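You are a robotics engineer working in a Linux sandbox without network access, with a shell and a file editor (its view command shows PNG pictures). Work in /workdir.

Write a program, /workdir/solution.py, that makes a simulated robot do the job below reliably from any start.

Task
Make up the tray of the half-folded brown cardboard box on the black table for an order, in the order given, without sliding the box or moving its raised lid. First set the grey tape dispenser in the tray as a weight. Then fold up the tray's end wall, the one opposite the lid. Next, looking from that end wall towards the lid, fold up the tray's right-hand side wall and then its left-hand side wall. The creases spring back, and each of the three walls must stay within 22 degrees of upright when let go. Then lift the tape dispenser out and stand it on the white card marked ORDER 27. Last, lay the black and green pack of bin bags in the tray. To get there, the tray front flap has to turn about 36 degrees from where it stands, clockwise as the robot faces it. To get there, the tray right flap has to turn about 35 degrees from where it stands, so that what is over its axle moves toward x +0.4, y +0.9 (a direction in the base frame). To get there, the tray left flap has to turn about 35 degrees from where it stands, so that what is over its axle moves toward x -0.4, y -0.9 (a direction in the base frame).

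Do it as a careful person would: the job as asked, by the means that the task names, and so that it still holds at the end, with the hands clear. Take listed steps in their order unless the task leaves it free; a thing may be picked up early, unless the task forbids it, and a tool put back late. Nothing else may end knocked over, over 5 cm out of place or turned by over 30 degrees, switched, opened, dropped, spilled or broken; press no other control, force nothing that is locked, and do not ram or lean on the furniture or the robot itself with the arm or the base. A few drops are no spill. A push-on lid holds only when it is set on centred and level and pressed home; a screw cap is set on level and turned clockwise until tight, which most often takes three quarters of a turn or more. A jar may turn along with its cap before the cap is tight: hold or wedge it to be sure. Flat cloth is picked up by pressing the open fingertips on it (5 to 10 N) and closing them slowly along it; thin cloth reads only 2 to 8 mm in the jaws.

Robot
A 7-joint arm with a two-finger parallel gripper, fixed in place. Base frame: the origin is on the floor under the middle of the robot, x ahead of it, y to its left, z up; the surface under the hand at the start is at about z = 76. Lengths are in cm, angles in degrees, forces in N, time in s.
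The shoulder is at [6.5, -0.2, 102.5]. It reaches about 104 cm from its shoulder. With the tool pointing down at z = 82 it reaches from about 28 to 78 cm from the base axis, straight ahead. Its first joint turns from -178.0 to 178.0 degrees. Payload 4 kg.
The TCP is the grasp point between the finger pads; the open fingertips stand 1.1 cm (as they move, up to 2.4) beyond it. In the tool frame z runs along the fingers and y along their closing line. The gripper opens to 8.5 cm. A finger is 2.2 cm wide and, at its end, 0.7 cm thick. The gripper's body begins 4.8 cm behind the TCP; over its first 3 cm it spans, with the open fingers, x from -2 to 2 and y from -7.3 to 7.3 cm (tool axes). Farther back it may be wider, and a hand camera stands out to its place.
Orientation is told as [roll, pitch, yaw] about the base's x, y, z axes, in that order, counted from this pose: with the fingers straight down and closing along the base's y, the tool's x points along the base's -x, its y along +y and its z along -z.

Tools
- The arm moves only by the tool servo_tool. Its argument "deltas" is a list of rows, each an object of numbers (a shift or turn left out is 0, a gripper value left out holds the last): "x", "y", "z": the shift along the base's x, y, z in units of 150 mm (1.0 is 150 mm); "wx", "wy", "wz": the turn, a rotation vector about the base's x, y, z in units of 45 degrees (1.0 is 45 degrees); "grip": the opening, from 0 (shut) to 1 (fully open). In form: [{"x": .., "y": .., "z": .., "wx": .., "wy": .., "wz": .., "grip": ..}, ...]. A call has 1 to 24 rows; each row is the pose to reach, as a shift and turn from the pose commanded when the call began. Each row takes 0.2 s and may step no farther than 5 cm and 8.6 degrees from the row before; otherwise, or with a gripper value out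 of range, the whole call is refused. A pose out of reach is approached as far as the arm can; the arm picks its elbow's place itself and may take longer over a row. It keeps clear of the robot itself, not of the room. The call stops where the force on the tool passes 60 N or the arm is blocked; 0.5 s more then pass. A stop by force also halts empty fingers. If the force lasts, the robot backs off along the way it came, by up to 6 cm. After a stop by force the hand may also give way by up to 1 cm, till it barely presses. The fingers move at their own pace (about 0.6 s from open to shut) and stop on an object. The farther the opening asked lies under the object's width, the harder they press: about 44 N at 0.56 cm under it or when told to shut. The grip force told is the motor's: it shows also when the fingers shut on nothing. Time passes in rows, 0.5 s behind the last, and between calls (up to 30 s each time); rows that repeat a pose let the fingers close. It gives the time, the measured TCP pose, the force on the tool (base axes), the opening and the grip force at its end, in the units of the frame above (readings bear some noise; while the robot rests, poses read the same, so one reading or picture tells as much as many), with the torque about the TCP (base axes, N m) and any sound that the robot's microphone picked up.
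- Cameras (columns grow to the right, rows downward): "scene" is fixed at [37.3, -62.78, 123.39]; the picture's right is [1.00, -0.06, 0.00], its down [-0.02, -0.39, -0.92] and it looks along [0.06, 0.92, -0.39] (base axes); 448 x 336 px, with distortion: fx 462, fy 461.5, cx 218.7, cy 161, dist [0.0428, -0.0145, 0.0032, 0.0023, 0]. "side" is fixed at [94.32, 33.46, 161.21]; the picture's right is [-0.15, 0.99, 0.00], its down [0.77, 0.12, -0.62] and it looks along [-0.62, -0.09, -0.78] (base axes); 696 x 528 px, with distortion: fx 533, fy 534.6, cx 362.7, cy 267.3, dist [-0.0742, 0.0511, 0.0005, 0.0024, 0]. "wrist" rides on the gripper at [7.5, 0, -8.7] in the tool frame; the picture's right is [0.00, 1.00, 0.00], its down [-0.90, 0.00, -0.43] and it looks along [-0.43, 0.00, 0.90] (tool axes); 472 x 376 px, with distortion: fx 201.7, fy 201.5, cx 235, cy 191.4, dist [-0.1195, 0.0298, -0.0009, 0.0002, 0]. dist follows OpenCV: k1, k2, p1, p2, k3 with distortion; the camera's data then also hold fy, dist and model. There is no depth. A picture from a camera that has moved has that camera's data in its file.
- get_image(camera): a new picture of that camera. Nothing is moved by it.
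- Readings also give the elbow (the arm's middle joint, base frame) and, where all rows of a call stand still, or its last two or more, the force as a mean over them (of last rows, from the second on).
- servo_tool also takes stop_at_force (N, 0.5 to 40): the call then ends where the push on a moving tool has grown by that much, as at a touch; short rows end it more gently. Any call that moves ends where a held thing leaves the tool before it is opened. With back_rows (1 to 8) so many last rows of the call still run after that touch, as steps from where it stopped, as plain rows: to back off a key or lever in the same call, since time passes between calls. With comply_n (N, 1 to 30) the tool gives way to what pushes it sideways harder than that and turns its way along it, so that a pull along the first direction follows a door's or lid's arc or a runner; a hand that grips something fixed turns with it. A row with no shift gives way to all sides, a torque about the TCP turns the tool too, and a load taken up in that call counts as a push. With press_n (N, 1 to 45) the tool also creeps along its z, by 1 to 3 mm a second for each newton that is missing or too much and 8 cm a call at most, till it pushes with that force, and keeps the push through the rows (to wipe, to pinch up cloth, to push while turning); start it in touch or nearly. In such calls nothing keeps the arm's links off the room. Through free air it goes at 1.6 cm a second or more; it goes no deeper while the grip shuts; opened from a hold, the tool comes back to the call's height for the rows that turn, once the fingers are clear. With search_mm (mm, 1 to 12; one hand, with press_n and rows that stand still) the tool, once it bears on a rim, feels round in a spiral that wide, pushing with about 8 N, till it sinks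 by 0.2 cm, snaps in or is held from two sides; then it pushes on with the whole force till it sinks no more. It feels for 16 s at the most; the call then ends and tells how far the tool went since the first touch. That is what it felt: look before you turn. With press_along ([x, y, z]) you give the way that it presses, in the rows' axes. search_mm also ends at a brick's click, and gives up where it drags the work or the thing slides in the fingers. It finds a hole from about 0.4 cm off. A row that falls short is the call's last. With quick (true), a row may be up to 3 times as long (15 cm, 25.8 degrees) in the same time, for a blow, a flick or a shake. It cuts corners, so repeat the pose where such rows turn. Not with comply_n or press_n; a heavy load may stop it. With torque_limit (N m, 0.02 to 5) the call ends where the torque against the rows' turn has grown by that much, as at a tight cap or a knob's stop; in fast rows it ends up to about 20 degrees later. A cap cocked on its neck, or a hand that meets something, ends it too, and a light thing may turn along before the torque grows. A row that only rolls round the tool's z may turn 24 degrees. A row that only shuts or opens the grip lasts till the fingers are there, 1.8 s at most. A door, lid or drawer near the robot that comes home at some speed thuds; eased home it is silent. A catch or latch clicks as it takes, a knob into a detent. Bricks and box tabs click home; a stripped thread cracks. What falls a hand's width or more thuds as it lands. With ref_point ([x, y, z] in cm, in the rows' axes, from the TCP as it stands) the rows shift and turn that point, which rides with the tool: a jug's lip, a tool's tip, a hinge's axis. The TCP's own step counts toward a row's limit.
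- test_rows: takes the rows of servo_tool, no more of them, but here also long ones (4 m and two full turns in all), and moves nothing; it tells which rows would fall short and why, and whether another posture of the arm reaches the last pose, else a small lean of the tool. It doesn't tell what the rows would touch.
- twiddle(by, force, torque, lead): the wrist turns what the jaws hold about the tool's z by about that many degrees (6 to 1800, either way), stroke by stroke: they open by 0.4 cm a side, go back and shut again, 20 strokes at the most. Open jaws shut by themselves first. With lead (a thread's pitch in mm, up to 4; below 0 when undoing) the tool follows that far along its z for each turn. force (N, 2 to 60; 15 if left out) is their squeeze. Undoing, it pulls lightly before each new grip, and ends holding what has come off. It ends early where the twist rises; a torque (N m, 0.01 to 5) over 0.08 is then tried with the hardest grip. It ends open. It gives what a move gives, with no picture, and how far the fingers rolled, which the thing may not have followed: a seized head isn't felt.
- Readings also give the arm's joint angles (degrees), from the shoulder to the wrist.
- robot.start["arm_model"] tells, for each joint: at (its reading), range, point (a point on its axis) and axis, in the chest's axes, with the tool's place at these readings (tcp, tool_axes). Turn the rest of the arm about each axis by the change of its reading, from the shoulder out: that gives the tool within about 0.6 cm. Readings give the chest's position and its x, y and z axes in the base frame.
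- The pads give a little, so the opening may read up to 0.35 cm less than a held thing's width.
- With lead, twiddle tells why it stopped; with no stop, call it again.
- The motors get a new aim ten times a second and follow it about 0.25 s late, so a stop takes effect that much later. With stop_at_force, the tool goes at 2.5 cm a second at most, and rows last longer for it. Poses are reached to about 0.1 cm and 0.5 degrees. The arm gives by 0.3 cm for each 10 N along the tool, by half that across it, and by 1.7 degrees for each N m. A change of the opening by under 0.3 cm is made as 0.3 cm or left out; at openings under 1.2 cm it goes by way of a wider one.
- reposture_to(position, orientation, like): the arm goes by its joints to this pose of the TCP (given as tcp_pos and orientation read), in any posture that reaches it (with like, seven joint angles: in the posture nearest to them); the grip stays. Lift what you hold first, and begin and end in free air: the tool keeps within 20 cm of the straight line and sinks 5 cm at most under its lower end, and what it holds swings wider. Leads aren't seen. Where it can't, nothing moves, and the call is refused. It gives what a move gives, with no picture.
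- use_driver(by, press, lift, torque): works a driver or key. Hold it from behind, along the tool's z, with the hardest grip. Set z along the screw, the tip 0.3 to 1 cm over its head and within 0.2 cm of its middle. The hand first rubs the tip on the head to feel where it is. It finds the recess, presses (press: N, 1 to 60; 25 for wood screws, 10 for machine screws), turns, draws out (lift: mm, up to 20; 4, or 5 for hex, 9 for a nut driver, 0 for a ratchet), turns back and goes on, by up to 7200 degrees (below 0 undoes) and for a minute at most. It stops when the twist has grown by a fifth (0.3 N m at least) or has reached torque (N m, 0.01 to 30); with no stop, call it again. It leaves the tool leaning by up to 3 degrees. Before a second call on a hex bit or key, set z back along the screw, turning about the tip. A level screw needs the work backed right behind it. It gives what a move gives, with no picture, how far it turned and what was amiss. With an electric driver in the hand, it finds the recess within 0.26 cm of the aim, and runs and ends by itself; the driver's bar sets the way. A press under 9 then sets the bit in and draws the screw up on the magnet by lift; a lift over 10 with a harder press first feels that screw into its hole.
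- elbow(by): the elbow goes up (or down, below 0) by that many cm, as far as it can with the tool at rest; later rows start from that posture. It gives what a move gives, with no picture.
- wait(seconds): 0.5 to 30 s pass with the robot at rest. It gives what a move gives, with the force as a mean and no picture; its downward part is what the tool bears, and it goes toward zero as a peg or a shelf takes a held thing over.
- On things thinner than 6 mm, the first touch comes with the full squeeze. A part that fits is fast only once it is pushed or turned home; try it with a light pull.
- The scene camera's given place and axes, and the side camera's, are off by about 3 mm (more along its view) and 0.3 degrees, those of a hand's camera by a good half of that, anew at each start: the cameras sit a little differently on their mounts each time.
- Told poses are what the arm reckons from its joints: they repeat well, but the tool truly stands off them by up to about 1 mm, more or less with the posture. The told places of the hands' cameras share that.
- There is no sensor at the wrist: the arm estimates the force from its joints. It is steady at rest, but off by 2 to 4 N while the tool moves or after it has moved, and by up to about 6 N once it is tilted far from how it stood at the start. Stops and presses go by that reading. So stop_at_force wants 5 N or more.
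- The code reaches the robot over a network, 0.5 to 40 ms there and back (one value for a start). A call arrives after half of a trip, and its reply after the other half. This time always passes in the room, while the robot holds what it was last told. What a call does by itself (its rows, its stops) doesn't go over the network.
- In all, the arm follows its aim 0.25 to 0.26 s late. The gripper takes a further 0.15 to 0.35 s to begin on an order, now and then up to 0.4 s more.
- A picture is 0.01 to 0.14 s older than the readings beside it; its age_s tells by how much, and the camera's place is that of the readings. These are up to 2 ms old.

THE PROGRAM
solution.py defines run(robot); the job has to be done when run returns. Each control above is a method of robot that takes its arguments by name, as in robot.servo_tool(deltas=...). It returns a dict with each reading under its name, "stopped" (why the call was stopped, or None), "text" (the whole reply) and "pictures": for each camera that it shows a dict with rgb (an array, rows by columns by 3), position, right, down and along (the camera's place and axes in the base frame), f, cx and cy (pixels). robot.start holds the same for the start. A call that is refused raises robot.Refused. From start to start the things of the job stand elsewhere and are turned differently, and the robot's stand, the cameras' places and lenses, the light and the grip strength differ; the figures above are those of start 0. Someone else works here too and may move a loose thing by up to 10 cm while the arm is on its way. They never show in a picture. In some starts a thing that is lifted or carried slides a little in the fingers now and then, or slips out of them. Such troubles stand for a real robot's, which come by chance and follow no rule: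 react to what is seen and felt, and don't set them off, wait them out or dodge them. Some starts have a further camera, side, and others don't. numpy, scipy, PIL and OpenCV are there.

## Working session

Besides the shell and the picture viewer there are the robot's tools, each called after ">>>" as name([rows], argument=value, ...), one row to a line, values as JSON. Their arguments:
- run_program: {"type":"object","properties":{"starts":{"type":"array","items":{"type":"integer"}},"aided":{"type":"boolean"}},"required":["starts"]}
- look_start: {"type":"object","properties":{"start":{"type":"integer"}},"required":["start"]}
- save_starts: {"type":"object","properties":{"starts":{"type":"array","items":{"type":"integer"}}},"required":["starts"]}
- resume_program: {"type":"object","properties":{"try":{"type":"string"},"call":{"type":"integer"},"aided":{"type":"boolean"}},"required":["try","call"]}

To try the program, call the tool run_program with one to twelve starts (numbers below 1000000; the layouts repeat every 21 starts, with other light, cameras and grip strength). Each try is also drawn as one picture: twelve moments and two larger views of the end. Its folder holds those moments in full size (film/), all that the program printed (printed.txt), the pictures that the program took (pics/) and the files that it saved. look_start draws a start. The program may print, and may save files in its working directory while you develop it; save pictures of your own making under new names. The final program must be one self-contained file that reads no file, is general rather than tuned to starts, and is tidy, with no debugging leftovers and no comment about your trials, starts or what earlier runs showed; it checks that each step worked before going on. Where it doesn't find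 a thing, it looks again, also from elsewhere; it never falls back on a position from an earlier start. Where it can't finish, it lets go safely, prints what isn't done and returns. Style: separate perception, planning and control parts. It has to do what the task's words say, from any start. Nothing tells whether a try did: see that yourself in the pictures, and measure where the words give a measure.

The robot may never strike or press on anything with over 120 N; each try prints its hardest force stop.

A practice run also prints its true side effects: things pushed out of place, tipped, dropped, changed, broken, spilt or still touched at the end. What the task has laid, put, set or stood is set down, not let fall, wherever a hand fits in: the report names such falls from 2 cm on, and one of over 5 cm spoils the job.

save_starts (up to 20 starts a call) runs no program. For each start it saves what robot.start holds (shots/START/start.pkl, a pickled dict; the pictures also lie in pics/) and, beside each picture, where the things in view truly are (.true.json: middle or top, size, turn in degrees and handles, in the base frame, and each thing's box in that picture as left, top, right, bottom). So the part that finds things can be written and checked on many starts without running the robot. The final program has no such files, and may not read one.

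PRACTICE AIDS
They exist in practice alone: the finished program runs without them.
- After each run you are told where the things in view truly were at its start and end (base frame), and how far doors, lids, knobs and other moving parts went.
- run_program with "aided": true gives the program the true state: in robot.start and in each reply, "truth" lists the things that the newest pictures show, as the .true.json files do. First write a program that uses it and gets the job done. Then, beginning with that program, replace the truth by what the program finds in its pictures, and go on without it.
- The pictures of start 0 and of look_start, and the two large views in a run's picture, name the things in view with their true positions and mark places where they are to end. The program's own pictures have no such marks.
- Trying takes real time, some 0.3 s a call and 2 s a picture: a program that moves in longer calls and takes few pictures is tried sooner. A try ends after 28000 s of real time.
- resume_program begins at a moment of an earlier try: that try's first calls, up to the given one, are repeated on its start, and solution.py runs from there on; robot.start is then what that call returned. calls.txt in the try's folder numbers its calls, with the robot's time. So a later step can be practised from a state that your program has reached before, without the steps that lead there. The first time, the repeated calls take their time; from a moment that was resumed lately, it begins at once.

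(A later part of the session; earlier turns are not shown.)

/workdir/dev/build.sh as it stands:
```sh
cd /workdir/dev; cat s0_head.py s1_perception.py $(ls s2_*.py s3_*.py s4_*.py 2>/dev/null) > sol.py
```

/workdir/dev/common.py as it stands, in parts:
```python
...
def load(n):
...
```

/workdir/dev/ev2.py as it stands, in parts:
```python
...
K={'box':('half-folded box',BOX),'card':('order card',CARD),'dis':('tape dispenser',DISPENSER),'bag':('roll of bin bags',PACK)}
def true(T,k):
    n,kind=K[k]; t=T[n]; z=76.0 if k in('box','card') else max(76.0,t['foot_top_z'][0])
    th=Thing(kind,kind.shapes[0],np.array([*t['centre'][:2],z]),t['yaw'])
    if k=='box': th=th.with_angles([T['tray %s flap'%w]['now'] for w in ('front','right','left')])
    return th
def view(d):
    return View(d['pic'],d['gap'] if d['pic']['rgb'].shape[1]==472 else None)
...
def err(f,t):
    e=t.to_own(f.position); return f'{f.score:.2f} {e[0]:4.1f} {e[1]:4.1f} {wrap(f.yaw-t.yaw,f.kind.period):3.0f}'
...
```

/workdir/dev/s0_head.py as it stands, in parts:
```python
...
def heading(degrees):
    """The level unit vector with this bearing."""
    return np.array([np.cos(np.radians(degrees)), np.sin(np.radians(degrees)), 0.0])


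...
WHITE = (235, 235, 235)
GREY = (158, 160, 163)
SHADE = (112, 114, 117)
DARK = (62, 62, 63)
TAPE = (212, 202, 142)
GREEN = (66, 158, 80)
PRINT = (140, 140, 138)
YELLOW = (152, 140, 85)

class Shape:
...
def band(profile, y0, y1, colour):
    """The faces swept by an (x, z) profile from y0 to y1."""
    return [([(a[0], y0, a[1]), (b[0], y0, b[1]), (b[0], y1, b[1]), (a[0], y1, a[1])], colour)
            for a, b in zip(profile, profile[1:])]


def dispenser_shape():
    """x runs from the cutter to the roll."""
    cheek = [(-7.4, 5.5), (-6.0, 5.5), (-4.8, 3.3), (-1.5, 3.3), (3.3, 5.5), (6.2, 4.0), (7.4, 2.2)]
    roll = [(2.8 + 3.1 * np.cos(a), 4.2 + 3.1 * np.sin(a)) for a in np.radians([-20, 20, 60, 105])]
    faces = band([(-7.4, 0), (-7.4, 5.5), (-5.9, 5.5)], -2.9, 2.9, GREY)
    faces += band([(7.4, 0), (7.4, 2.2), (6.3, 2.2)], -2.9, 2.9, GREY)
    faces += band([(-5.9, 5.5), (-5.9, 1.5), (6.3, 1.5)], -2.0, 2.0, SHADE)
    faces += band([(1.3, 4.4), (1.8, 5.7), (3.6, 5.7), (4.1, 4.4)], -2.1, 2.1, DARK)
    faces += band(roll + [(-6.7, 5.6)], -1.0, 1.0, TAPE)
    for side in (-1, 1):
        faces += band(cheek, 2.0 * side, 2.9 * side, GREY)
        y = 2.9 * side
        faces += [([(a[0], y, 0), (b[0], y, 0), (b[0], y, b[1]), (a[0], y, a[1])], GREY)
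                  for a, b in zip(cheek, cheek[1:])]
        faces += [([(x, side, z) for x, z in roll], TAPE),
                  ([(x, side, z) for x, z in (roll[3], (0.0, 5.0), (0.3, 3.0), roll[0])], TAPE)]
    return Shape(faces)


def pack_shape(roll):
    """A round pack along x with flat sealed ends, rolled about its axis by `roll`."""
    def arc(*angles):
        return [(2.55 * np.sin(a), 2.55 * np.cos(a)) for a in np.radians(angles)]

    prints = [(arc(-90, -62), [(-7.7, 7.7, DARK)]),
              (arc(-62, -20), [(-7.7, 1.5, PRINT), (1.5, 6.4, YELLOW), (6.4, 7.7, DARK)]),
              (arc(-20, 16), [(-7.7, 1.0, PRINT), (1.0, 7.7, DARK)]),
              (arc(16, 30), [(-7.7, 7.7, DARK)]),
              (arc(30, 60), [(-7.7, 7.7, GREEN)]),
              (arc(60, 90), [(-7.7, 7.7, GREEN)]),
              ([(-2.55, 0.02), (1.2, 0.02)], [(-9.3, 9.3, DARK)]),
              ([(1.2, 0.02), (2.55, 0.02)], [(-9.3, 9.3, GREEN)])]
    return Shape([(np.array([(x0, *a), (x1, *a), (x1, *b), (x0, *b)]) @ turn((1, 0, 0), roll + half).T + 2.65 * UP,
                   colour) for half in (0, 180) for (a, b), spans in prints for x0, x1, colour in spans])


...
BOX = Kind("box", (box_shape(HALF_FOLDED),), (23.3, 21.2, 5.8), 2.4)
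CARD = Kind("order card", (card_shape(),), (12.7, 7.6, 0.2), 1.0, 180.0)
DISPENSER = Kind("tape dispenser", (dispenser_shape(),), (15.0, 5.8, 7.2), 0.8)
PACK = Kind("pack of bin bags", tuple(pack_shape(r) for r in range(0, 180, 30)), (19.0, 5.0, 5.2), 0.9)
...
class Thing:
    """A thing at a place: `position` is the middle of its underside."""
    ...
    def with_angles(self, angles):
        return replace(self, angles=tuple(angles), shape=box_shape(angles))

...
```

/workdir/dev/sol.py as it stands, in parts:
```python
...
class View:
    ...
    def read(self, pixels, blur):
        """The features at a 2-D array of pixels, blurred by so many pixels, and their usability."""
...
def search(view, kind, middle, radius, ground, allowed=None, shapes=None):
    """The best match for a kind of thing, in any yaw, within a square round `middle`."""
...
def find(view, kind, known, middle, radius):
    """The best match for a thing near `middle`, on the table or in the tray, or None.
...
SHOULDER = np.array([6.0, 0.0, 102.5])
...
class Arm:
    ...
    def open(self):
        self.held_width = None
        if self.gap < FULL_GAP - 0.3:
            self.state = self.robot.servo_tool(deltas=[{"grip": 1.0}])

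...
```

```bash
cd /workdir; cat dev/s3_control.py dev/s4_job.py
```

```text
# =============================================================================
# Control
# =============================================================================

class Arm:
    """The robot's calls, in terms of poses."""

    def __init__(self, robot):
        self.robot, self.state = robot, robot.start
        self.held_width = None

    @property
    def pose(self):
        _, lean, yaw = self.state["orientation"]
        return make_pose(self.state["tcp_pos"], yaw, lean)

    @property
    def gap(self):
        return self.state["finger_gap"]

    def picture(self, camera):
        return self.robot.get_image(camera=camera)["pictures"][camera]

    def move(self, goal, step=4.0, force=None):
        """Go straight to a pose by `step` a row. With `force`, end at such a push and return True."""
        start = self.pose
        count = int(max(np.linalg.norm((goal - start)[:3]) / step, np.linalg.norm((goal - start)[3:]) / 7.5)) + 1
        position = start[:3]
        axes = Rotation.from_euler("xyz", self.state["orientation"], degrees=True).as_matrix() @ FINGERS_DOWN
        for poses in np.array_split(np.linspace(start, goal, count + 1)[1:], (count + 22) // 23):
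            turns = Rotation.from_matrix(tool_axes(poses) @ axes.T).as_rotvec(degrees=True)
            rows = [dict(zip(("x", "y", "z", "wx", "wy", "wz"), row))
                    for row in np.c_[(poses[:, :3] - position) / 15, turns / 45].tolist()]
            self.state = self.robot.servo_tool(deltas=rows, **({"stop_at_force": force} if force else {}))
            self._check_hold()
            if self.state["stopped"]:
                if force:
                    return True
                raise Mishap(f"the arm was stopped: {self.state['stopped']}")
            position, axes = poses[-1, :3], tool_axes(poses[-1])
        if span(goal - self.pose) > 1.5:
            raise Mishap("the arm fell short of its aim")
        return False

    def feel(self, goal, force):
        """Go slowly towards a pose; True if something is in the way.

        The force reading wanders, so a touch only counts when it comes twice at one place.
        """
        touched = None
        while self.move(goal, 0.5, force):
            if touched is not None and span(self.pose - touched) < 0.6:
                return True
            touched = self.pose
        return False

    def unwind(self, goal):
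        """Go by the joints to a pose in free air, into the posture with the elbow up."""
        like = [float(angle) for angle in (arm_bearing(goal), 10, 0, 80, 0, 70, twist(goal))]
        self.state = self.robot.reposture_to(position=goal[:3].tolist(), like=like,
                                             orientation=[0.0, float(goal[4]), float(wrap(goal[3]))])

    def shut(self):
        self.state = self.robot.servo_tool(deltas=[{"grip": 0.0}])

    def open(self):
        self.held_width = None
        if self.gap < FULL_GAP - 0.3:
            self.state = self.robot.servo_tool(deltas=[{"grip": 1.0}])

    def grasp(self, width):
        self.shut()
        if abs(self.gap - width) > 0.8:
            raise Mishap("the fingers did not close on the thing")
        self.held_width = self.gap

    def pause(self):
        self.state = self.robot.wait(seconds=0.5)
        self._check_hold()

    def _check_hold(self):
        if self.held_width and (self.gap < self.held_width - 1.0 or "left the tool" in (self.state["stopped"] or "")):
            self.held_width = None
            raise Mishap("the thing slipped out of the fingers")


# =============================================================================
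# The job
# =============================================================================

SWEEPS = ((60, 25, -10), (70, 40, 5, -35))     # bearings from which to look over the table
SURE = {BOX: 0.40, CARD: 0.55, DISPENSER: 0.50, PACK: 0.50}     # least scores of a true match
SPRING_BACK = 17.5
UPRIGHT = (74.0, 106.0)
# An end wall that is past upright jams its corner tabs against the side walls as these come up.
ALMOST_UPRIGHT = (80.0, 87.0)
TRIES = 8


class Job:
    def __init__(self, robot):
        self.arm = Arm(robot)
        self.things = {}
        self.load = None    # while a thing is held: that thing as it stood, and the access to it

    # ---- Moving ----

    def room(self, but=None):
        return Room([thing for kind, thing in self.things.items() if kind is not but])

    def travel(self, goal):
        if self.load:
            thing, access = self.load
            path = plan_path(self.room(thing.kind), self.arm.pose, goal, loaded_spheres(thing, access.hold), 3.0)
        else:
            path = plan_path(self.room(), self.arm.pose, goal, hand_spheres(self.arm.gap), 0.0)
        for pose in path:
            self.arm.move(pose)

    def advance(self, goal):
        if self.arm.feel(goal, 8.0):
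            raise Mishap("the hand met something")

    def set_down(self, access):
        """Lower the load till it stands, let it go and draw back."""
        self.arm.feel(shifted(access.hold, -1.0 * UP), 6.0)
        if self.arm.pose[2] > access.hold[2] + 2.5:
            raise Mishap("something is under the load")
        self.things[self.load[0].kind] = self.carried()
        self.load = None
        self.arm.open()
        self.arm.move(access.near, 1.5)
        self.arm.move(access.hover, 2.5)

    def let_go(self):
        """Put back whatever is held, open the hand and lift it clear."""
        if self.arm.held_width:
            access = self.load[1]
            self.arm.move(shifted(self.arm.pose, max(access.lifted[2] - self.arm.pose[2], 0) * UP), 1.5)
            self.travel(access.lifted)
            self.set_down(access)
            return
        if self.load:
            self.things[self.load[0].kind] = self.carried()
            self.load = None
        self.arm.open()
        rise = max(TABLE_Z + 13 - self.arm.pose[2], 2.0)
        ends = shifted(self.arm.pose, rise * UP + np.arange(-4, 5, 2)[:, None] * heading(self.arm.pose[3]))
        self.arm.feel(Room(filter(None, [self.things.get(BOX)])).best_leg(self.arm.pose, ends, hand_spheres(FULL_GAP))[0], 15.0)

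    # ---- Looking ----

    def carried(self):
        """Where the load is now, or where it would stand under the hand."""
        thing, access = self.load
        pose = self.arm.pose
        turned = pose[3] - access.hold[3]
        position = pose[:3] + turn(UP, turned) @ (thing.position - access.hold[:3])
        return replace(thing, position=position, yaw=thing.yaw + turned)

    def view(self):
        return View(self.arm.picture("wrist"), self.arm.gap)

    def known(self):
        return {**self.things, self.load[0].kind: self.carried()} if self.load else self.things

    def look(self, kind, view=None, radius=14.0):
        """Look for a thing round its last place; how far it has shifted, or None if it is not seen."""
        last = self.things[kind]
        thing = find(view or self.view(), kind, self.known(), last.position, radius)
        if not thing or thing.score < SURE[kind]:
            return None
        self.things[kind] = thing
        return thing.shift_from(last)

    def sweep(self, kinds, bearings):
        """Look over the whole table from high up, and note the things of these kinds."""
        views = []
        for bearing in sorted(bearings, reverse=bool(arm_bearing(self.arm.pose) > np.mean(bearings))):
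            self.travel(survey_pose(bearing))
            views.append((self.view(), SHOULDER + 60 * heading(bearing)))
        for kind in kinds:
            found = [find(view, kind, self.things, middle, 42.0) for view, middle in views]
            best = max(filter(None, found), key=lambda thing: thing.score, default=None)
            if best and best.score > SURE[kind]:
                self.things[kind] = best

    def locate(self, kind):
        """Place a thing exactly from close by, after looking all over for it if need be."""
        for bearings in (None, *SWEEPS):
            if bearings:
                self.sweep([kind], bearings)
            for _ in range(3 if kind in self.things else 0):
                self.travel(plan_view(self.room(), self.arm.pose, self.things[kind]))
                shift = self.look(kind)
                if shift is None:
                    break
                if shift < 3.0:
                    return
        raise Failure(f"the {kind.name} was not found")

    def measure_wall(self, index):
        """Look at the box with a wall's angle taken as unknown, and return that angle or None."""
        self.travel(plan_view(self.room(), self.arm.pose, self.things[BOX]))
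        view = self.view().without(self.things[DISPENSER])
        box = find_box(view, self.things, self.things[BOX].position, 14.0, WALLS[index])
        if box.score < SURE[BOX]:
            return None
        angles = [wall_angle(view, box, wall) for wall in WALLS]
        self.things[BOX] = box.with_angles([new if new and old > HALF_FOLDED[0] + 1 else old
                                            for new, old in zip(angles, box.angles)])
        return angles[index]

    # ---- Steps ----

    def survey(self):
        pose = self.arm.pose
        self.arm.open()
        self.arm.move(shifted(pose, max(SURVEY_Z - pose[2], 0) * UP))
        self.arm.unwind(survey_pose(min(SWEEPS[0], key=lambda bearing: abs(bearing - arm_bearing(pose)))))
        self.sweep((BOX, CARD, DISPENSER, PACK), SWEEPS[0])

    def pick(self, kind, onto):
        """Go down to a thing, looking at each stage whether it is still there, and lift it."""
        def plan():
            return plan_picking(self.room(kind), self.arm.pose, self.things[kind], self.things[onto])

        def confirm(tolerance):
            shift = self.look(kind)
            if shift is None or shift > tolerance:
                raise Mishap(f"the {kind.name} is not where it was")

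        self.travel(plan().hover)
        confirm(3.0)
        self.advance(plan().near)
        confirm(1.5)
        access = plan()
        self.advance(access.near)
        self.advance(access.hold)
        confirm(1.5)
        self.arm.grasp(kind.size[1])
        self.load = (self.things[kind], access)
        self.arm.move(access.lifted, 1.5)
        self.arm.pause()

    def place(self, kind, onto):
        """Carry the load over its destination, see that this is still there, and set the load down."""
        thing, pick = self.load
        for _ in range(3):
            access = plan_placing(self.room(kind), thing, pick.hold, self.things[onto])
            if access.room < -0.5:
                break
            self.travel(access.lifted)
            shift = self.look(onto)
            if shift is None and onto is BOX:
                break
            if shift is None or shift < 1.0:
                self.set_down(access)
                return
        raise Mishap(f"the {kind.name} cannot be set down on the {onto.name}")

    def transfer(self, kind, onto):
        lost = kind not in self.things
        for _ in range(TRIES):
            try:
                self.locate(onto)
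                if lost:
                    self.locate(kind)
                lost = True
                self.pick(kind, onto)
                self.place(kind, onto)
                self.travel(plan_view(self.room(), self.arm.pose, self.things[onto]))
                view = self.view()
                seen = self.look(kind, view) is not None
                self.look(onto, view)
                if seen and lies_well(self.things[kind], self.things[onto]):
                    return
            except Mishap as mishap:
                print(f"Trying again: {mishap}.")
                self.let_go()
        raise Failure(f"the {kind.name} could not be put in its place")

    def push_wall(self, index, rest):
        """Push a wall past the angle `rest` by as much as it springs back."""
        angles = list(self.things[BOX].angles)
        inwards = rest > angles[index]
        over, behind, *way = plan_push(self.room(), self.arm.pose, self.things[BOX], WALLS[index],
                                       rest + (SPRING_BACK if inwards else -SPRING_BACK), inwards)
        self.travel(over)
        self.arm.shut()
        self.advance(behind)
        angles[index] = rest
        self.things[BOX] = self.things[BOX].with_angles(angles)
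        for pose in way:
            self.arm.move(pose, 1.0)
        self.arm.open()

    def fold(self, index, low, high):
        """Fold a wall till it rests between two angles, each push putting right what the last one missed."""
        aim = (low + high) / 2
        rest = aim - 3.0
        for _ in range(5):
            before = self.things[BOX]
            try:
                self.push_wall(index, rest)
            except Mishap as mishap:
                print(f"Trying again: {mishap}.")
                self.let_go()
            angle = self.measure_wall(index)
            if angle is None:
                self.locate(BOX)
            elif low <= angle <= high:
                return
            elif self.things[BOX].shift_from(before) > 1.0:
                rest = aim - 3.0
            else:
                rest = aim if angle > high else min(rest + aim - angle, aim + 8.0)
        raise Failure(f"the {WALLS[index].name} does not stay upright")

    def check_walls(self):
        """Fold again any wall that a later one has pushed back."""
        for index, angle in enumerate(self.things[BOX].angles):
            if not UPRIGHT[0] <= angle <= UPRIGHT[1]:
                self.fold(index, *UPRIGHT)

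    def withdraw(self):
        self.let_go()
        self.travel(survey_pose(np.clip(arm_bearing(self.arm.pose), min(SWEEPS[0]), max(SWEEPS[0]))))

    def steps(self):
        return [("find the things", self.survey),
                ("set the tape dispenser in the tray", partial(self.transfer, DISPENSER, BOX)),
                ("fold up the end wall", partial(self.fold, 0, *ALMOST_UPRIGHT)),
                ("fold up the right-hand wall", partial(self.fold, 1, *UPRIGHT)),
                ("fold up the left-hand wall", partial(self.fold, 2, *UPRIGHT)),
                ("see that all three walls stay up", self.check_walls),
                ("stand the tape dispenser on the order card", partial(self.transfer, DISPENSER, CARD)),
                ("lay the pack of bin bags in the tray", partial(self.transfer, PACK, BOX))]


def run(robot):
    job = Job(robot)
    steps = job.steps()
    try:
        while steps:
            steps[0][1]()
            steps.pop(0)
    except (Failure, Mishap, robot.Refused) as trouble:
        print(f"Stopped, because {trouble}.")
    try:
        job.withdraw()
    except (Mishap, robot.Refused) as trouble:
        print(f"The hand could not be taken clear, because {trouble}.")
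    print("Not done: " + "; ".join(name for name, _ in steps) + "." if steps else "Done.")
```

```bash
cd /workdir; sed -n 1,60p dev/s1_perception.py; cat dev/dbg.py dev/mk.sh dev/lg.sh dev/tex.py dev/ev2.py; ls runs
```

```text
# =============================================================================
# Perception
# =============================================================================

# What the open gripper hides of the wrist picture, in the camera's normalised coordinates.
GRIPPER_OUTLINE = np.array([(-1.3, 0.70), (-0.85, 0.37), (-0.68, 0.40), (-0.43, 0.12), (-0.31, 0.12),
                            (-0.31, 0.27), (-0.39, 0.50), (-0.25, 0.59), (0.25, 0.59), (0.39, 0.50),
                            (0.31, 0.27), (0.31, 0.12), (0.45, 0.12), (0.68, 0.40), (0.85, 0.37),
                            (1.3, 0.70), (1.3, 1.2), (-1.3, 1.2)])
FINGERTIP_ROW = 0.12


def colour_features(rgb):
    """Lightness, warmth and greenness; the last two hardly change with the shading."""
    red, green, blue = np.moveaxis(np.asarray(rgb, np.float32), -1, 0)
    total = red + green + blue + 45.0
    return np.stack([0.2 * np.log(total), 1.8 * (red - blue) / total,
                     1.2 * (2 * green - red - blue) / total], axis=-1)


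class View:
    """One picture with its camera, and which of its pixels may be used."""

    def __init__(self, picture, gap=None):
        """`gap` is the gripper's opening if the picture is the wrist camera's."""
        self.origin = np.array(picture["position"], float)
        self.axes = np.array([picture["right"], picture["down"], picture["along"]], float)
        self.focal = np.array([picture["f"], picture.get("fy", picture["f"])], float)
        self.centre = np.array([picture["cx"], picture["cy"]], float)
        self.dist = np.array(picture.get("dist", np.zeros(5)), float)
        self.rgb = np.asarray(picture["rgb"], np.float32)
        self.usable = np.zeros(self.rgb.shape[:2], np.uint8)
        self.usable[3:-3, 3:-3] = 1
        self._blurred = {}
        if gap is not None:
            self._use_gripper(is_open=gap > 8.0)

    def _use_gripper(self, is_open):
        """Take the colour cast out by the gripper's neutral black, and leave its pixels out."""
        black = self.rgb[-24:-4].reshape(-1, 3) + 2.0
        black = black[black.sum(axis=1) <= np.percentile(black.sum(axis=1), 75)].mean(axis=0)
        self.rgb = self.rgb * np.clip(black.mean() / black, 0.8, 1.25).astype(np.float32)
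        if is_open:
            outline = GRIPPER_OUTLINE * self.focal + self.centre
            cv2.fillPoly(self.usable, [outline.round().astype(np.int32)], 0)
        else:
            self.usable[int(FINGERTIP_ROW * self.focal[1] + self.centre[1]):] = 0

    def without(self, *things):
        """The same view with the pixels of these things left out."""
        height, width = self.usable.shape
        pixels = np.stack(np.meshgrid(np.arange(1.5, width, 4), np.arange(1.5, height, 4)), axis=-1)
        flat = cv2.undistortPoints(((pixels - self.centre) / self.focal).reshape(-1, 1, 2), np.eye(3), self.dist)
        rays = np.c_[flat[:, 0], np.ones(len(flat))] @ self.axes
        covered = np.zeros(len(rays), bool)
        for thing in things:
            if thing:
                covered |= np.isfinite(thing.cast(self.origin, rays)[0])
        covered = cv2.resize(covered.reshape(pixels.shape[:2]).astype(np.uint8), (width, height))
        other = copy.copy(self)


# ---- development wrapper (never part of the final program) ----
import pickle as _pk, time as _tm
_NAMES={BOX:'half-folded box',CARD:'order card',DISPENSER:'tape dispenser',PACK:'roll of bin bags'}
class _Rob:
    def __init__(s,r):
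        s.r=r; s.start=r.start; s.Refused=r.Refused; s.truth={}; s.st=r.start; s.n=0; s.log=open('log.txt','w'); s.pos={}; s.calls=0; s.take(r.start)
    def say(s,*a): print('[%5.1f #%d]'%(s.st.get('t',0),s.calls),*a,file=s.log,flush=True)
    def take(s,st):
        if 'tcp_pos' in st: s.st=st
        for t in st.get('truth') or []: s.truth[t['name']]=t
        job=_J[0] if _J else None
        for k,n in _NAMES.items():
            t=s.truth.get(n)
            if not t: continue
            c=np.array(t['centre']); o=s.pos.get(n); held=job and job.load and job.load[0].kind is k
            if held:
                p=job.arm.pose.copy(); p[:3]=s.st['tcp_pos']; rel=(c-p[:3])@turn(UP,s.st['orientation'][2]); o=s.pos.get('rel')
                if o is None or np.linalg.norm(rel-o[0])>0.3 or abs(t['tilt']-o[1])>2: s.say('INHAND',n[:6],rel.round(1),'tilt',t['tilt'],'gap',s.st['finger_gap'],'at',c); s.pos['rel']=(rel,t['tilt'])
            elif o is not None and np.linalg.norm(c-o)>(0.15 if k is BOX else 0.5): s.say('MOVED',n[:6],o,'->',c,t['yaw'],t['tilt'],'tcp',s.st['tcp_pos'])
            if held or n not in s.pos or np.linalg.norm(c-s.pos[n])>(0.15 if k is BOX else 0.5): s.pos[n]=c
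        if not(job and job.load): s.pos.pop('rel',None)
        return st
    def __getattr__(s,name):
        def f(**kw):
            st=getattr(s.r,name)(**kw); s.calls+=1; s.take(st)
            if name=='get_image':
                s.n+=1; job=_J[0]
                _pk.dump({'pic':st['pictures'][kw['camera']],'truth':dict(s.truth),'tcp':s.st['tcp_pos'],'ori':s.st['orientation'],'gap':s.st['finger_gap'],'t':s.st['t'],
                          'known':{k.name:(t.position,t.yaw,t.angles,k.shapes.index(t.shape) if t.shape in k.shapes else 0) for k,t in job.known().items()}},open('p%02d.pkl'%s.n,'wb'))
            elif st.get('stopped'): s.say('stop',st['stopped'][:70],st['tcp_pos'],'F',st['wrist_force'])
            return st
        return f
_J=[]
_find,_find_box,_run,_move=find,find_box,run,Arm.move
def _report(kind,th,dt):
    r=_J[0].arm.robot; t=r.truth.get(_NAMES[kind]); e=''
    if th and t:
        d=(th.position-np.array(t['centre']))@turn(UP,t['yaw']); e='err %.1f %.1f %.0f'%(d[0],d[1],wrap(th.yaw-t['yaw'],kind.period))
    r.say('p%02d'%r.n,kind.name[:9],'%.2f'%th.score if th else None,e or (th and (th.position.round(1),round(th.yaw))),'h %.0f'%(r.st['tcp_pos'][2]-76),'%.1fs'%dt)
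def find(view,kind,*a):
    t=_tm.process_time(); th=_find(view,kind,*a)
    if kind is not BOX: _report(kind,th,_tm.process_time()-t)
    return th
def find_box(*a):
    t=_tm.process_time(); th=_find_box(*a); _report(BOX,th,_tm.process_time()-t); return th
def _mv(s,goal,step=4.0,force=None):
    try: return _move(s,goal,step,force)
    finally: s.robot.say('  mv',np.round(goal,1).tolist(),step,force or '',*(['flaps',[s.robot.truth.get('tray %s'%w,{}).get('now') for w in ('front flap','right flap','left flap','right corner tab','left corner tab')],'at',((np.array(s.state['tcp_pos'])-s.robot.truth['half-folded box']['centre'])@turn(UP,s.robot.truth['half-folded box']['yaw'])).round(1),s.state['wrist_force']] if s.gap<1 else ['j',np.round(s.state['joint angles']).astype(int).tolist()]))
Arm.move=_mv
_mw=Job.measure_wall
def _mw2(s,i):
    a=_mw(s,i); r=s.arm.robot; r.say('WALL',i,a,s.things[BOX].angles,[r.truth.get('tray %s flap'%w,{}).get('now') for w in ('front','right','left')]); return a
Job.measure_wall=_mw2
_init=Job.__init__
def _init2(s,robot): _init(s,robot); _J.append(s)
Job.__init__=_init2
def run(robot):
    _run(_Rob(robot))
# mk.sh dbg|final
cd /workdir/dev; ./build.sh
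if [ "$1" = dbg ]; then cat sol.py dbg.py > ../solution.py; else cp sol.py ../solution.py; fi
# lg.sh RUN : short log summary
for d in /workdir/runs/$1_start*; do echo "== $(basename $d)"; grep -E "MOVED|WALL|INHAND|left the|passed|blocked" $d/log.txt | grep -v "INHAND.*tilt [01] " | cut -c1-${2:-130}; done
from ev2 import *
from geo import tile
ims=[]
def render(v,t,ground):
    h,w=v.usable.shape; px=np.stack(np.meshgrid(np.arange(w),np.arange(h)),-1).astype(np.float64)
    fl=cv2.undistortPoints(((px-v.centre)/v.focal).reshape(-1,1,2),np.eye(3),v.dist); rays=np.c_[fl[:,0],np.ones(len(fl))]@v.axes
    l,c=t.cast(v.origin,rays); return np.where(np.isfinite(l)[:,None],c,ground).reshape(h,w,3)
for s in sys.argv[1:]:
    f,k=s.split(':'); d=pickle.load(open(f'../runs/{f}.pkl','rb')); v=view(d); t=true(d['truth'],k); box=true(d['truth'],'box'); g=BEIGE if in_tray(box,t.position[None])[0] else TABLE
    if k=='bag':
        b=max((replace(t,shape=s) for s in PACK.shapes),key=lambda b:Template(v,b,g,.5).scores(b.position[None],b.yaw)[0]); t=b; print(PACK.shapes.index(b.shape),end=' ')
    X,Y=np.meshgrid(np.arange(-11,11,1/22),np.arange(4,-4,-1/22)); Z=np.full_like(X,4.5) 
    px=v.project(t.to_base(np.stack([X,Y,Z],-1))); im=[cv2.remap(np.clip(x,0,255).astype(np.uint8),px,None,cv2.INTER_CUBIC)[...,::-1].copy() for x in (v.rgb,render(v,t,g))]
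    for i in im:
        for x in range(-10,11,2): cv2.putText(i,str(x),(int((x+11)*22)-4,10),0,.3,(0,255,255),1); cv2.line(i,((x+11)*22,12),((x+11)*22,20),(0,255,255))
    ims.append(np.vstack(im))
cv2.imwrite('../view/a.png',tile(ims,1460))
import sys,time,glob,pickle
from sol import *
K={'box':('half-folded box',BOX),'card':('order card',CARD),'dis':('tape dispenser',DISPENSER),'bag':('roll of bin bags',PACK)}
def true(T,k):
    n,kind=K[k]; t=T[n]; z=76.0 if k in('box','card') else max(76.0,t['foot_top_z'][0])
    th=Thing(kind,kind.shapes[0],np.array([*t['centre'][:2],z]),t['yaw'])
    if k=='box': th=th.with_angles([T['tray %s flap'%w]['now'] for w in ('front','right','left')])
    return th
def view(d):
    return View(d['pic'],d['gap'] if d['pic']['rgb'].shape[1]==472 else None)
def ok(p):
    r=np.hypot(p[:,0]-6,p[:,1]); return (r>25)&(r<92)&(p[:,0]>0)
def err(f,t):
    e=t.to_own(f.position); return f'{f.score:.2f} {e[0]:4.1f} {e[1]:4.1f} {wrap(f.yaw-t.yaw,f.kind.period):3.0f}'
if __name__=='__main__':
  cases=[('01_survey','box',40),('01_survey','card',40),('01_survey','bag',40),('01_survey','dis',40),('*_disfar','dis',40),('*_dis_hover','dis',12),('*_dis_near','dis',12),('*_dis2_hover','dis',8),('*_dis2_near','dis',8),('*_tray0','box',12),('*_tray3','box',12),('*_card','card',12),('*_dis2_put','card',12),('*_dis2_put','dis',12),('*_bagfar','bag',40),('*_bag_hover','bag',12),('*_bag_near','bag',12),('*_bag_put','bag',8)]
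  for tag,k,rad in cases[int(sys.argv[1])::2]:
    out=f'{tag[2:]:11s}{k:5s}'
    for n in [1,4,5,13,17]:
        f=sorted(glob.glob(f'../runs/006_start{n}/{tag}.pkl'))[-1]; d=pickle.load(open(f,'rb')); T=d['truth']; t=true(T,k); v=view(d); box=true(T,'box')
        inside=np.abs(box.to_own(t.position)[:2]).max()<8 and k!='box'
        if k=='box': v=v.without(true(T,'dis'))
        elif not inside: v=v.without(box,true(T,'dis') if k=='card' else None)
        mid=(t.position if rad<30 else box.position)+[2.3,-1.7,0]; mid[2]=t.position[2]
        r=search(v,t.kind,mid,rad if rad<30 else 56,BEIGE if inside else TABLE,ok,(t.shape,) if k=='box' else None)
        out+=' | '+(err(r,t) if r else 'none')
    print(out,flush=True)
003_start0
004_start0
005_start0
006_start1
006_start13
006_start17
006_start4
006_start5
006_start7
007_start0
007_start13
007_start7
008_start0
009_start0
010_start0
011_start0
012_start0
012_start1
012_start13
012_start7
```

View /workdir/start0/pics/000_side.png

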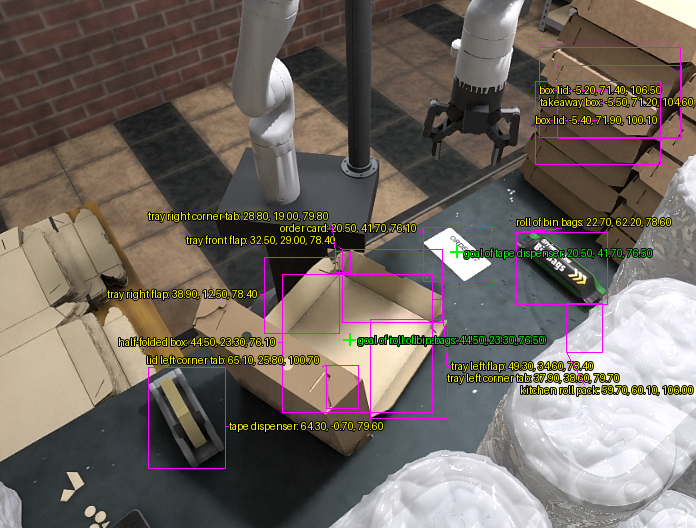

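```bash
cd /workdir; for d in runs/012_start{0,1,7,13}; do echo == $d; grep -E "p[0-9]+ (tape|pack)" $d/log.txt | awk '{$1="";print}' | sed 's/^ *#[0-9]*\] //' | tr '\n' ';' | cut -c1-1500; echo; done
```

```text
== runs/012_start0
 12.9 #8] p03 tape disp 0.51 err -15.5 61.4 -154 h 38 2.5s; 12.9 #8] p03 tape disp 0.47 err -15.0 48.6 -56 h 38 2.3s; 12.9 #8] p03 tape disp 0.81 err 0.1 -0.0 0 h 38 2.2s; 12.9 #8] p03 pack of b 0.56 err 1.0 0.1 -1 h 38 3.5s; 12.9 #8] p03 pack of b 0.58 err 0.5 0.2 1 h 38 3.7s; 12.9 #8] p03 pack of b 0.33 err -2.6 -99.2 68 h 38 4.0s; 50.5 #14] p05 tape disp 0.66 err 0.2 0.1 -180 h 17 0.5s; 56.4 #16] p06 tape disp 0.74 err 0.3 0.1 0 h 9 0.5s; 62.6 #19] p07 tape disp 0.80 err -0.0 0.1 -1 h 3 0.5s; 92.7 #34] p09 tape disp 0.73 err -0.1 -0.2 -2 h 21 0.8s;p14 tape disp 0.72 err -0.1 -0.1 -0 h 17 0.9s;p15 tape disp 0.69 err -0.1 -0.1 -0 h 9 1.2s;p16 tape disp 0.63 err -0.0 -0.1 -1 h 3 1.0s;p18 tape disp 0.81 err -0.1 0.1 0 h 26 0.5s;p20 pack of b 0.82 err 1.0 -0.1 0 h 15 0.9s;p21 pack of b 0.77 err -0.1 0.0 -1 h 7 0.9s;p23 pack of b 0.84 err 1.1 -0.1 -1 h 24 0.6s;p24 pack of b 0.80 err 1.0 -0.1 0 h 15 0.7s;p25 pack of b 0.78 err 1.2 0.0 0 h 7 0.7s;p26 pack of b 0.76 err 1.5 0.0 -1 h 3 0.8s;p28 pack of b 0.74 err 1.0 -0.2 0 h 21 1.6s;

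== runs/012_start1
 14.6 #8] p03 tape disp 0.80 err -0.3 -0.1 0 h 38 2.5s; 14.6 #8] p03 tape disp 0.60 err -0.1 -0.2 -2 h 38 2.3s; 14.6 #8] p03 tape disp 0.53 err 37.7 46.3 88 h 38 2.2s; 14.6 #8] p03 pack of b 0.27 err -20.0 -55.8 110 h 38 4.1s; 14.6 #8] p03 pack of b 0.57 err 0.2 -1.1 2 h 38 3.5s; 14.6 #8] p03 pack of b 0.66 err 1.1 -0.3 0 h 38 3.2s; 49.8 #13] p05 tape disp 0.81 err 0.0 -0.2 0 h 17 0.5s; 55.1 #15] p06 tape disp 0.74 err 0.6 -0.2 -1 h 9 0.5s; 61.1 #18] p07 tape disp 0.78 err 0.0 -0.1 -2 h 3 0.5s; 90.7 #33] p09 tape disp 0.75 err 0.2 0.1 -1 h 21 0.8s;p14 tape disp 0.73 err 0.1 0.2 -0 h 17 0.9s;p15 tape disp 0.68 err 0.3 0.2 -0 h 9 0.9s;p16 tape disp 0.60 err 0.2 0.2 -1 h 3 1.0s;p18 tape disp 0.67 err 0.2 0.1 -1 h 26 0.6s;p20 pack of b 0.79 err 1.2 -0.2 0 h 15 0.8s;p21 pack of b 0.74 err 1.6 -0.1 0 h 7 0.8s;p22 pack of b 0.73 err 1.5 -0.1 0 h 3 0.9s;p26 pack of b 0.73 err 0.3 -0.0 -1 h 21 1.2s;

== runs/012_start7
 15.9 #8] p03 tape disp 0.48 err -37.6 73.2 -50 h 38 2.2s; 15.9 #8] p03 tape disp 0.69 err 0.0 -0.1 -2 h 38 2.3s; 15.9 #8] p03 tape disp 0.79 err 0.5 0.1 0 h 38 2.2s; 15.9 #8] p03 pack of b 0.69 err 1.5 0.5 0 h 38 4.0s; 15.9 #8] p03 pack of b 0.54 err 0.7 0.4 1 h 38 3.8s; 15.9 #8] p03 pack of b 0.34 err -32.2 -35.7 -87 h 38 3.1s; 53.8 #13] p05 tape disp 0.79 err 0.1 0.3 0 h 17 0.5s; 58.5 #15] p06 tape disp 0.82 err 0.1 0.3 0 h 9 0.6s; 64.2 #18] p07 tape disp 0.83 err 0.1 0.3 0 h 3 0.5s; 94.6 #33] p09 tape disp 0.76 err -0.4 -0.3 -0 h 21 0.8s;p15 tape disp 0.75 err -0.3 -0.3 -0 h 17 0.9s;p16 tape disp 0.69 err -0.3 -0.3 -1 h 9 1.2s;p17 tape disp 0.65 err -0.2 -0.2 1 h 3 1.1s;p19 tape disp 0.65 err -0.0 0.1 -1 h 25 0.5s;p21 pack of b 0.76 err 0.4 0.2 0 h 15 0.8s;p22 pack of b 0.75 err -0.0 0.2 0 h 7 0.7s;p23 pack of b 0.71 err -0.0 0.2 0 h 3 0.8s;p25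 pack of b 0.75 err 0.1 -0.4 0 h 22 1.5s;

== runs/012_start13
 12.8 #8] p03 tape disp 0.56 err -18.0 79.7 177 h 38 2.7s; 12.8 #8] p03 tape disp 0.48 err -15.2 53.6 -54 h 38 2.4s; 12.8 #8] p03 tape disp 0.77 err 0.2 -0.1 0 h 38 2.3s; 12.8 #8] p03 pack of b 0.61 err 1.2 0.2 -1 h 38 3.7s; 12.8 #8] p03 pack of b 0.54 err 0.7 0.4 1 h 38 3.6s; 12.8 #8] p03 pack of b 0.29 err 8.2 -85.1 -148 h 38 3.9s; 51.4 #14] p05 tape disp 0.65 err 0.2 0.2 -180 h 17 0.6s; 58.0 #16] p06 tape disp 0.75 err 0.1 0.2 -0 h 9 0.5s; 64.0 #19] p07 tape disp 0.80 err -0.0 0.1 -0 h 3 0.5s; 94.3 #34] p09 tape disp 0.74 err -0.1 -0.2 1 h 21 0.9s;p23 tape disp 0.44 err 0.4 0.3 -1 h 17 0.9s;p34 tape disp 0.68 err -0.2 0.0 0 h 26 0.9s;p35 tape disp 0.43 err 0.4 0.3 -1 h 17 1.1s;p46 tape disp 0.68 err -0.2 0.1 -0 h 26 1.0s;p47 tape disp 0.43 err 0.4 0.3 -1 h 17 1.1s;p58 tape disp 0.67 err -0.2 0.0 -0 h 26 1.1s;p59 tape disp 0.44 err 0.7 0.3 -1 h 17 1.0s;p70 tape disp 0.69 err -0.3 0.2 -0 h 26 1.0s;p71 tape disp 0.43 err 0.5 0.2 -0 h 17 1.1s;p82 tape disp 0.69 err -0.1 0.2 0 h 26 1.1s;p83 tape disp 0.43 err 0.4 0.3 -1 h 17 1.1s;p94 tape disp 0.68 err -0.2 0.1 -0 h 26 1.0s;p95 tape disp 0.42 err 0.4 0.3 -1 h 17 1.2s;p106 tape disp 0.67 err -0.3 0.1 -0 h 26 0.8s;p107 tape disp 0.43 err 0.4 0.3 -1 h 17 1.0s;
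```

```bash
cd /workdir/dev; ./build.sh; OMP_NUM_THREADS=1 python tex.py 012_start0/p24:bag 012_start1/p20:bag 012_start7/p21:bag 012_start13/p23:dis 012_start0/p05:dis 012_start7/p15:dis
```

```text
0 0 0 
```

View /workdir/view/a.png

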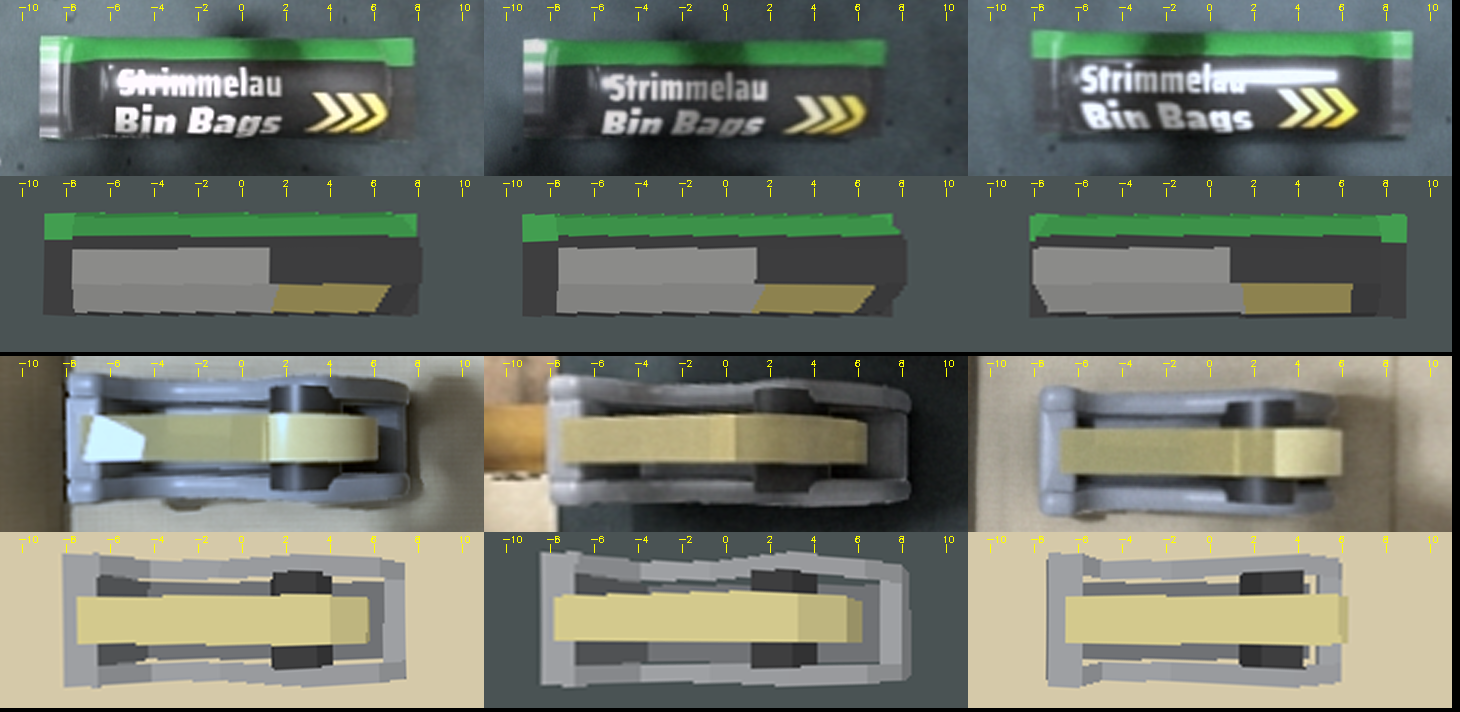

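```bash
cd /workdir/dev; cat > ev4.py <<'EOF'
# evaluate find() for dispenser/pack/card on the logged pictures of the given runs, as the program would call it
from ev2 import *
import re
def known(d):
    out={}
    for k in (BOX,CARD,DISPENSER,PACK):
        if k.name in d['known']:
            p,y,a,i=d['known'][k.name]; t=Thing(k,k.shapes[min(i,len(k.shapes)-1)],p,y); out[k]=t.with_angles(a) if k is BOX else t
    return out
if __name__=='__main__':
  key=sys.argv[1]; kind=K[key][1]
  for run in sys.argv[2:]:
    out=[]; seen=set()
    for l in open(f'../runs/{run}/log.txt'):
        m=re.search(r'(p\d+) '+kind.name[:9]+r' (\S+) (err \S+ \S+ \S+)?.* h (\d+)',l)
        if not m or m[1] in seen or int(m[1][1:])>36: continue
        seen.add(m[1])
        if int(m[4])>35:
            for p in ('p01','p02','p03'):
                d=pickle.load(open(f'../runs/{run}/{p}.pkl','rb')); v=view(d); t=true(d['truth'],key); kn={BOX:true(d['truth'],'box')} if key!='box' else {}
                b=np.degrees(np.arctan2(d['tcp'][1],d['tcp'][0]-6)); f=find(v,kind,kn,SHOULDER+60*heading(b),42.)
                out.append(f'{p} S '+(err(f,t) if f else 'none'))
            continue
        d=pickle.load(open(f'../runs/{run}/{m[1]}.pkl','rb')); v=view(d); t=true(d['truth'],key); kn=known(d)
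        f=find(v,kind,kn,kn[kind].position,14.)
        out.append(f'{m[1]} h{m[4]} '+(err(f,t) if f else 'none'))
    print(run,' | '.join(out),flush=True)
EOF
python - <<'EOF'
s=open('s0_head.py').read()
s=s.replace('''GREY = (158, 160, 163)
SHADE = (112, 114, 117)
DARK = (62, 62, 63)
TAPE = (212, 202, 142)
GREEN = (66, 158, 80)
PRINT = (140, 140, 138)
YELLOW = (152, 140, 85)''','''GREY = (148, 151, 160)
SHADE = (92, 94, 98)
DARK = (60, 60, 61)
TAPE = (182, 173, 122)
GREEN = (66, 158, 80)
PRINT = (145, 145, 143)
YELLOW = (152, 140, 85)''')
s=s.replace('''    faces += band([(-5.9, 5.5), (-5.9, 1.5), (6.3, 1.5)], -2.0, 2.0, SHADE)
    faces += band([(1.3, 4.4), (1.8, 5.7), (3.6, 5.7), (4.1, 4.4)], -2.1, 2.1, DARK)''','''    faces += band([(-5.9, 5.5), (-5.9, 1.5), (6.3, 1.5)], -2.85, 2.85, SHADE)
    faces += band([(1.3, 4.4), (1.8, 5.7), (3.6, 5.7), (4.1, 4.4)], -2.1, 2.1, DARK)''')
s=s.replace('''        faces += [([(a[0], y, 0), (b[0], y, 0), (b[0], y, b[1]), (a[0], y, a[1])], GREY)
                  for a, b in zip(cheek, cheek[1:])]''','''        faces += [([(a[0], y, 0), (b[0], y, 0), (b[0], y, b[1]), (a[0], y, a[1])][::-side], GREY, SHADE)
                  for a, b in zip(cheek, cheek[1:])]''')
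s=s.replace('''    prints = [(arc(-90, -62), [(-7.7, 7.7, DARK)]),
              (arc(-62, -20), [(-7.7, 1.5, PRINT), (1.5, 6.4, YELLOW), (6.4, 7.7, DARK)]),
              (arc(-20, 16), [(-7.7, 1.0, PRINT), (1.0, 7.7, DARK)]),
              (arc(16, 30), [(-7.7, 7.7, DARK)]),
              (arc(30, 60), [(-7.7, 7.7, GREEN)]),
              (arc(60, 90), [(-7.7, 7.7, GREEN)]),''','''    text = [(-7.4, -5.7, DARK), (-5.7, 1.7, PRINT)]
    prints = [(arc(-90, -62), [(-7.4, 7.4, DARK)]),
              (arc(-62, -10), text + [(1.7, 3.1, DARK), (3.1, 6.3, YELLOW), (6.3, 7.4, DARK)]),
              (arc(-10, 16), text + [(1.7, 7.4, DARK)]),
              (arc(16, 30), [(-7.4, 7.4, DARK)]),
              (arc(30, 60), [(-7.4, 7.4, GREEN)]),
              (arc(60, 90), [(-7.4, 7.4, GREEN)]),''')
open('s0_head.py','w').write(s)
EOF
./build.sh; export OMP_NUM_THREADS=1; (python ev4.py bag 012_start{0,1,7,13} > /tmp/a.txt &  python ev4.py dis 012_start{0,1,7,13} > /tmp/b.txt; wait); cat /tmp/a.txt /tmp/b.txt; python tex.py 012_start0/p24:bag 012_start1/p20:bag 012_start7/p21:bag 012_start13/p23:dis 012_start0/p05:dis 012_start7/p15:dis
```

```text
012_start0 p01 S 0.59  0.3  0.1   0 | p02 S 0.61  0.2  0.2   1 | p03 S 0.35 -4.1 -99.9  52 | p20 h15 0.83  0.3 -0.1   0 | p21 h7 0.82 -0.1  0.0  -1 | p23 h24 0.84  0.2 -0.1  -1 | p24 h15 0.82  0.3 -0.1   0 | p25 h7 0.79  0.7  0.0   0 | p26 h3 0.76  0.9  0.0   0 | p28 h21 0.76  0.2 -0.3   1
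012_start1 p01 S 0.24 -14.3 -91.1 -168 | p02 S 0.59 -0.2 -1.1   1 | p03 S 0.68  0.3 -0.4   0 | p20 h15 0.79  0.5 -0.2   0 | p21 h7 0.73  1.2 -0.1   0 | p22 h3 0.74  1.4 -0.2  -1 | p26 h21 0.76  0.0 -0.0  -1
012_start7 p01 S 0.72  0.4  0.4   0 | p02 S 0.56  0.4  0.4   1 | p03 S 0.30 -32.5 -35.5 -86 | p21 h15 0.80  0.2  0.1   0 | p22 h7 0.79  0.1  0.2   0 | p23 h3 0.77  0.1  0.2   1 | p25 h22 0.77  0.1 -0.4   0
012_start13 p01 S 0.63  0.7  0.3  -1 | p02 S 0.57  0.4  0.5   1 | p03 S 0.31  9.2 -84.5 -147
012_start0 p01 S 0.48 -16.1 60.9 -157 | p02 S 0.44 -14.9 48.3 -55 | p03 S 0.79  0.1  0.0   0 | p05 h17 0.65  0.3  0.1 -180 | p06 h9 0.73  0.2  0.1   0 | p07 h3 0.80 -0.1  0.1  -0 | p09 h21 0.78 -0.1 -0.1  -0 | p14 h17 0.76 -0.1 -0.1  -0 | p15 h9 0.75 -0.1 -0.1  -0 | p16 h3 0.72 -0.0 -0.1  -1 | p18 h26 0.81 -0.1  0.1   0
012_start1 p01 S 0.78 -0.3 -0.1   0 | p02 S 0.58 -1.0 -1.8 -29 | p03 S 0.42 -32.9 68.6 -55 | p05 h17 0.79  0.0 -0.2   0 | p06 h9 0.74  0.5 -0.2  -1 | p07 h3 0.78 -0.0 -0.1   0 | p09 h21 0.76  0.2  0.2   0 | p14 h17 0.76  0.1  0.2  -1 | p15 h9 0.74  0.2  0.2  -1 | p16 h3 0.69  0.2  0.2  -1 | p18 h26 0.67  0.3 -0.0  -1
012_start7 p01 S 0.47 -37.5 73.2 -53 | p02 S 0.77  0.1 -0.1  -2 | p03 S 0.77  0.4 -0.0   0 | p05 h17 0.78  0.1  0.3   0 | p06 h9 0.82  0.1  0.3   0 | p07 h3 0.82  0.1  0.3   0 | p09 h21 0.79 -0.4 -0.3  -0 | p15 h17 0.77 -0.3 -0.3  -0 | p16 h9 0.75 -0.3 -0.3  -1 | p17 h3 0.73 -0.3 -0.3  -0 | p19 h25 0.65 -0.0  0.1  -1
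012_start13 p01 S 0.52 -15.8 79.2 148 | p02 S 0.48 -16.8 12.4   9 | p03 S 0.76  0.2 -0.0   0 | p05 h17 0.64  0.2  0.2 -180 | p06 h9 0.74  0.1  0.2  -0 | p07 h3 0.81 -0.0  0.1  -0 | p09 h21 0.78 -0.1 -0.2   1 | p23 h17 0.46  0.4  0.3  -1 | p34 h26 0.69 -0.2  0.0   0 | p35 h17 0.46  0.4  0.3  -0
0 0 0 
```

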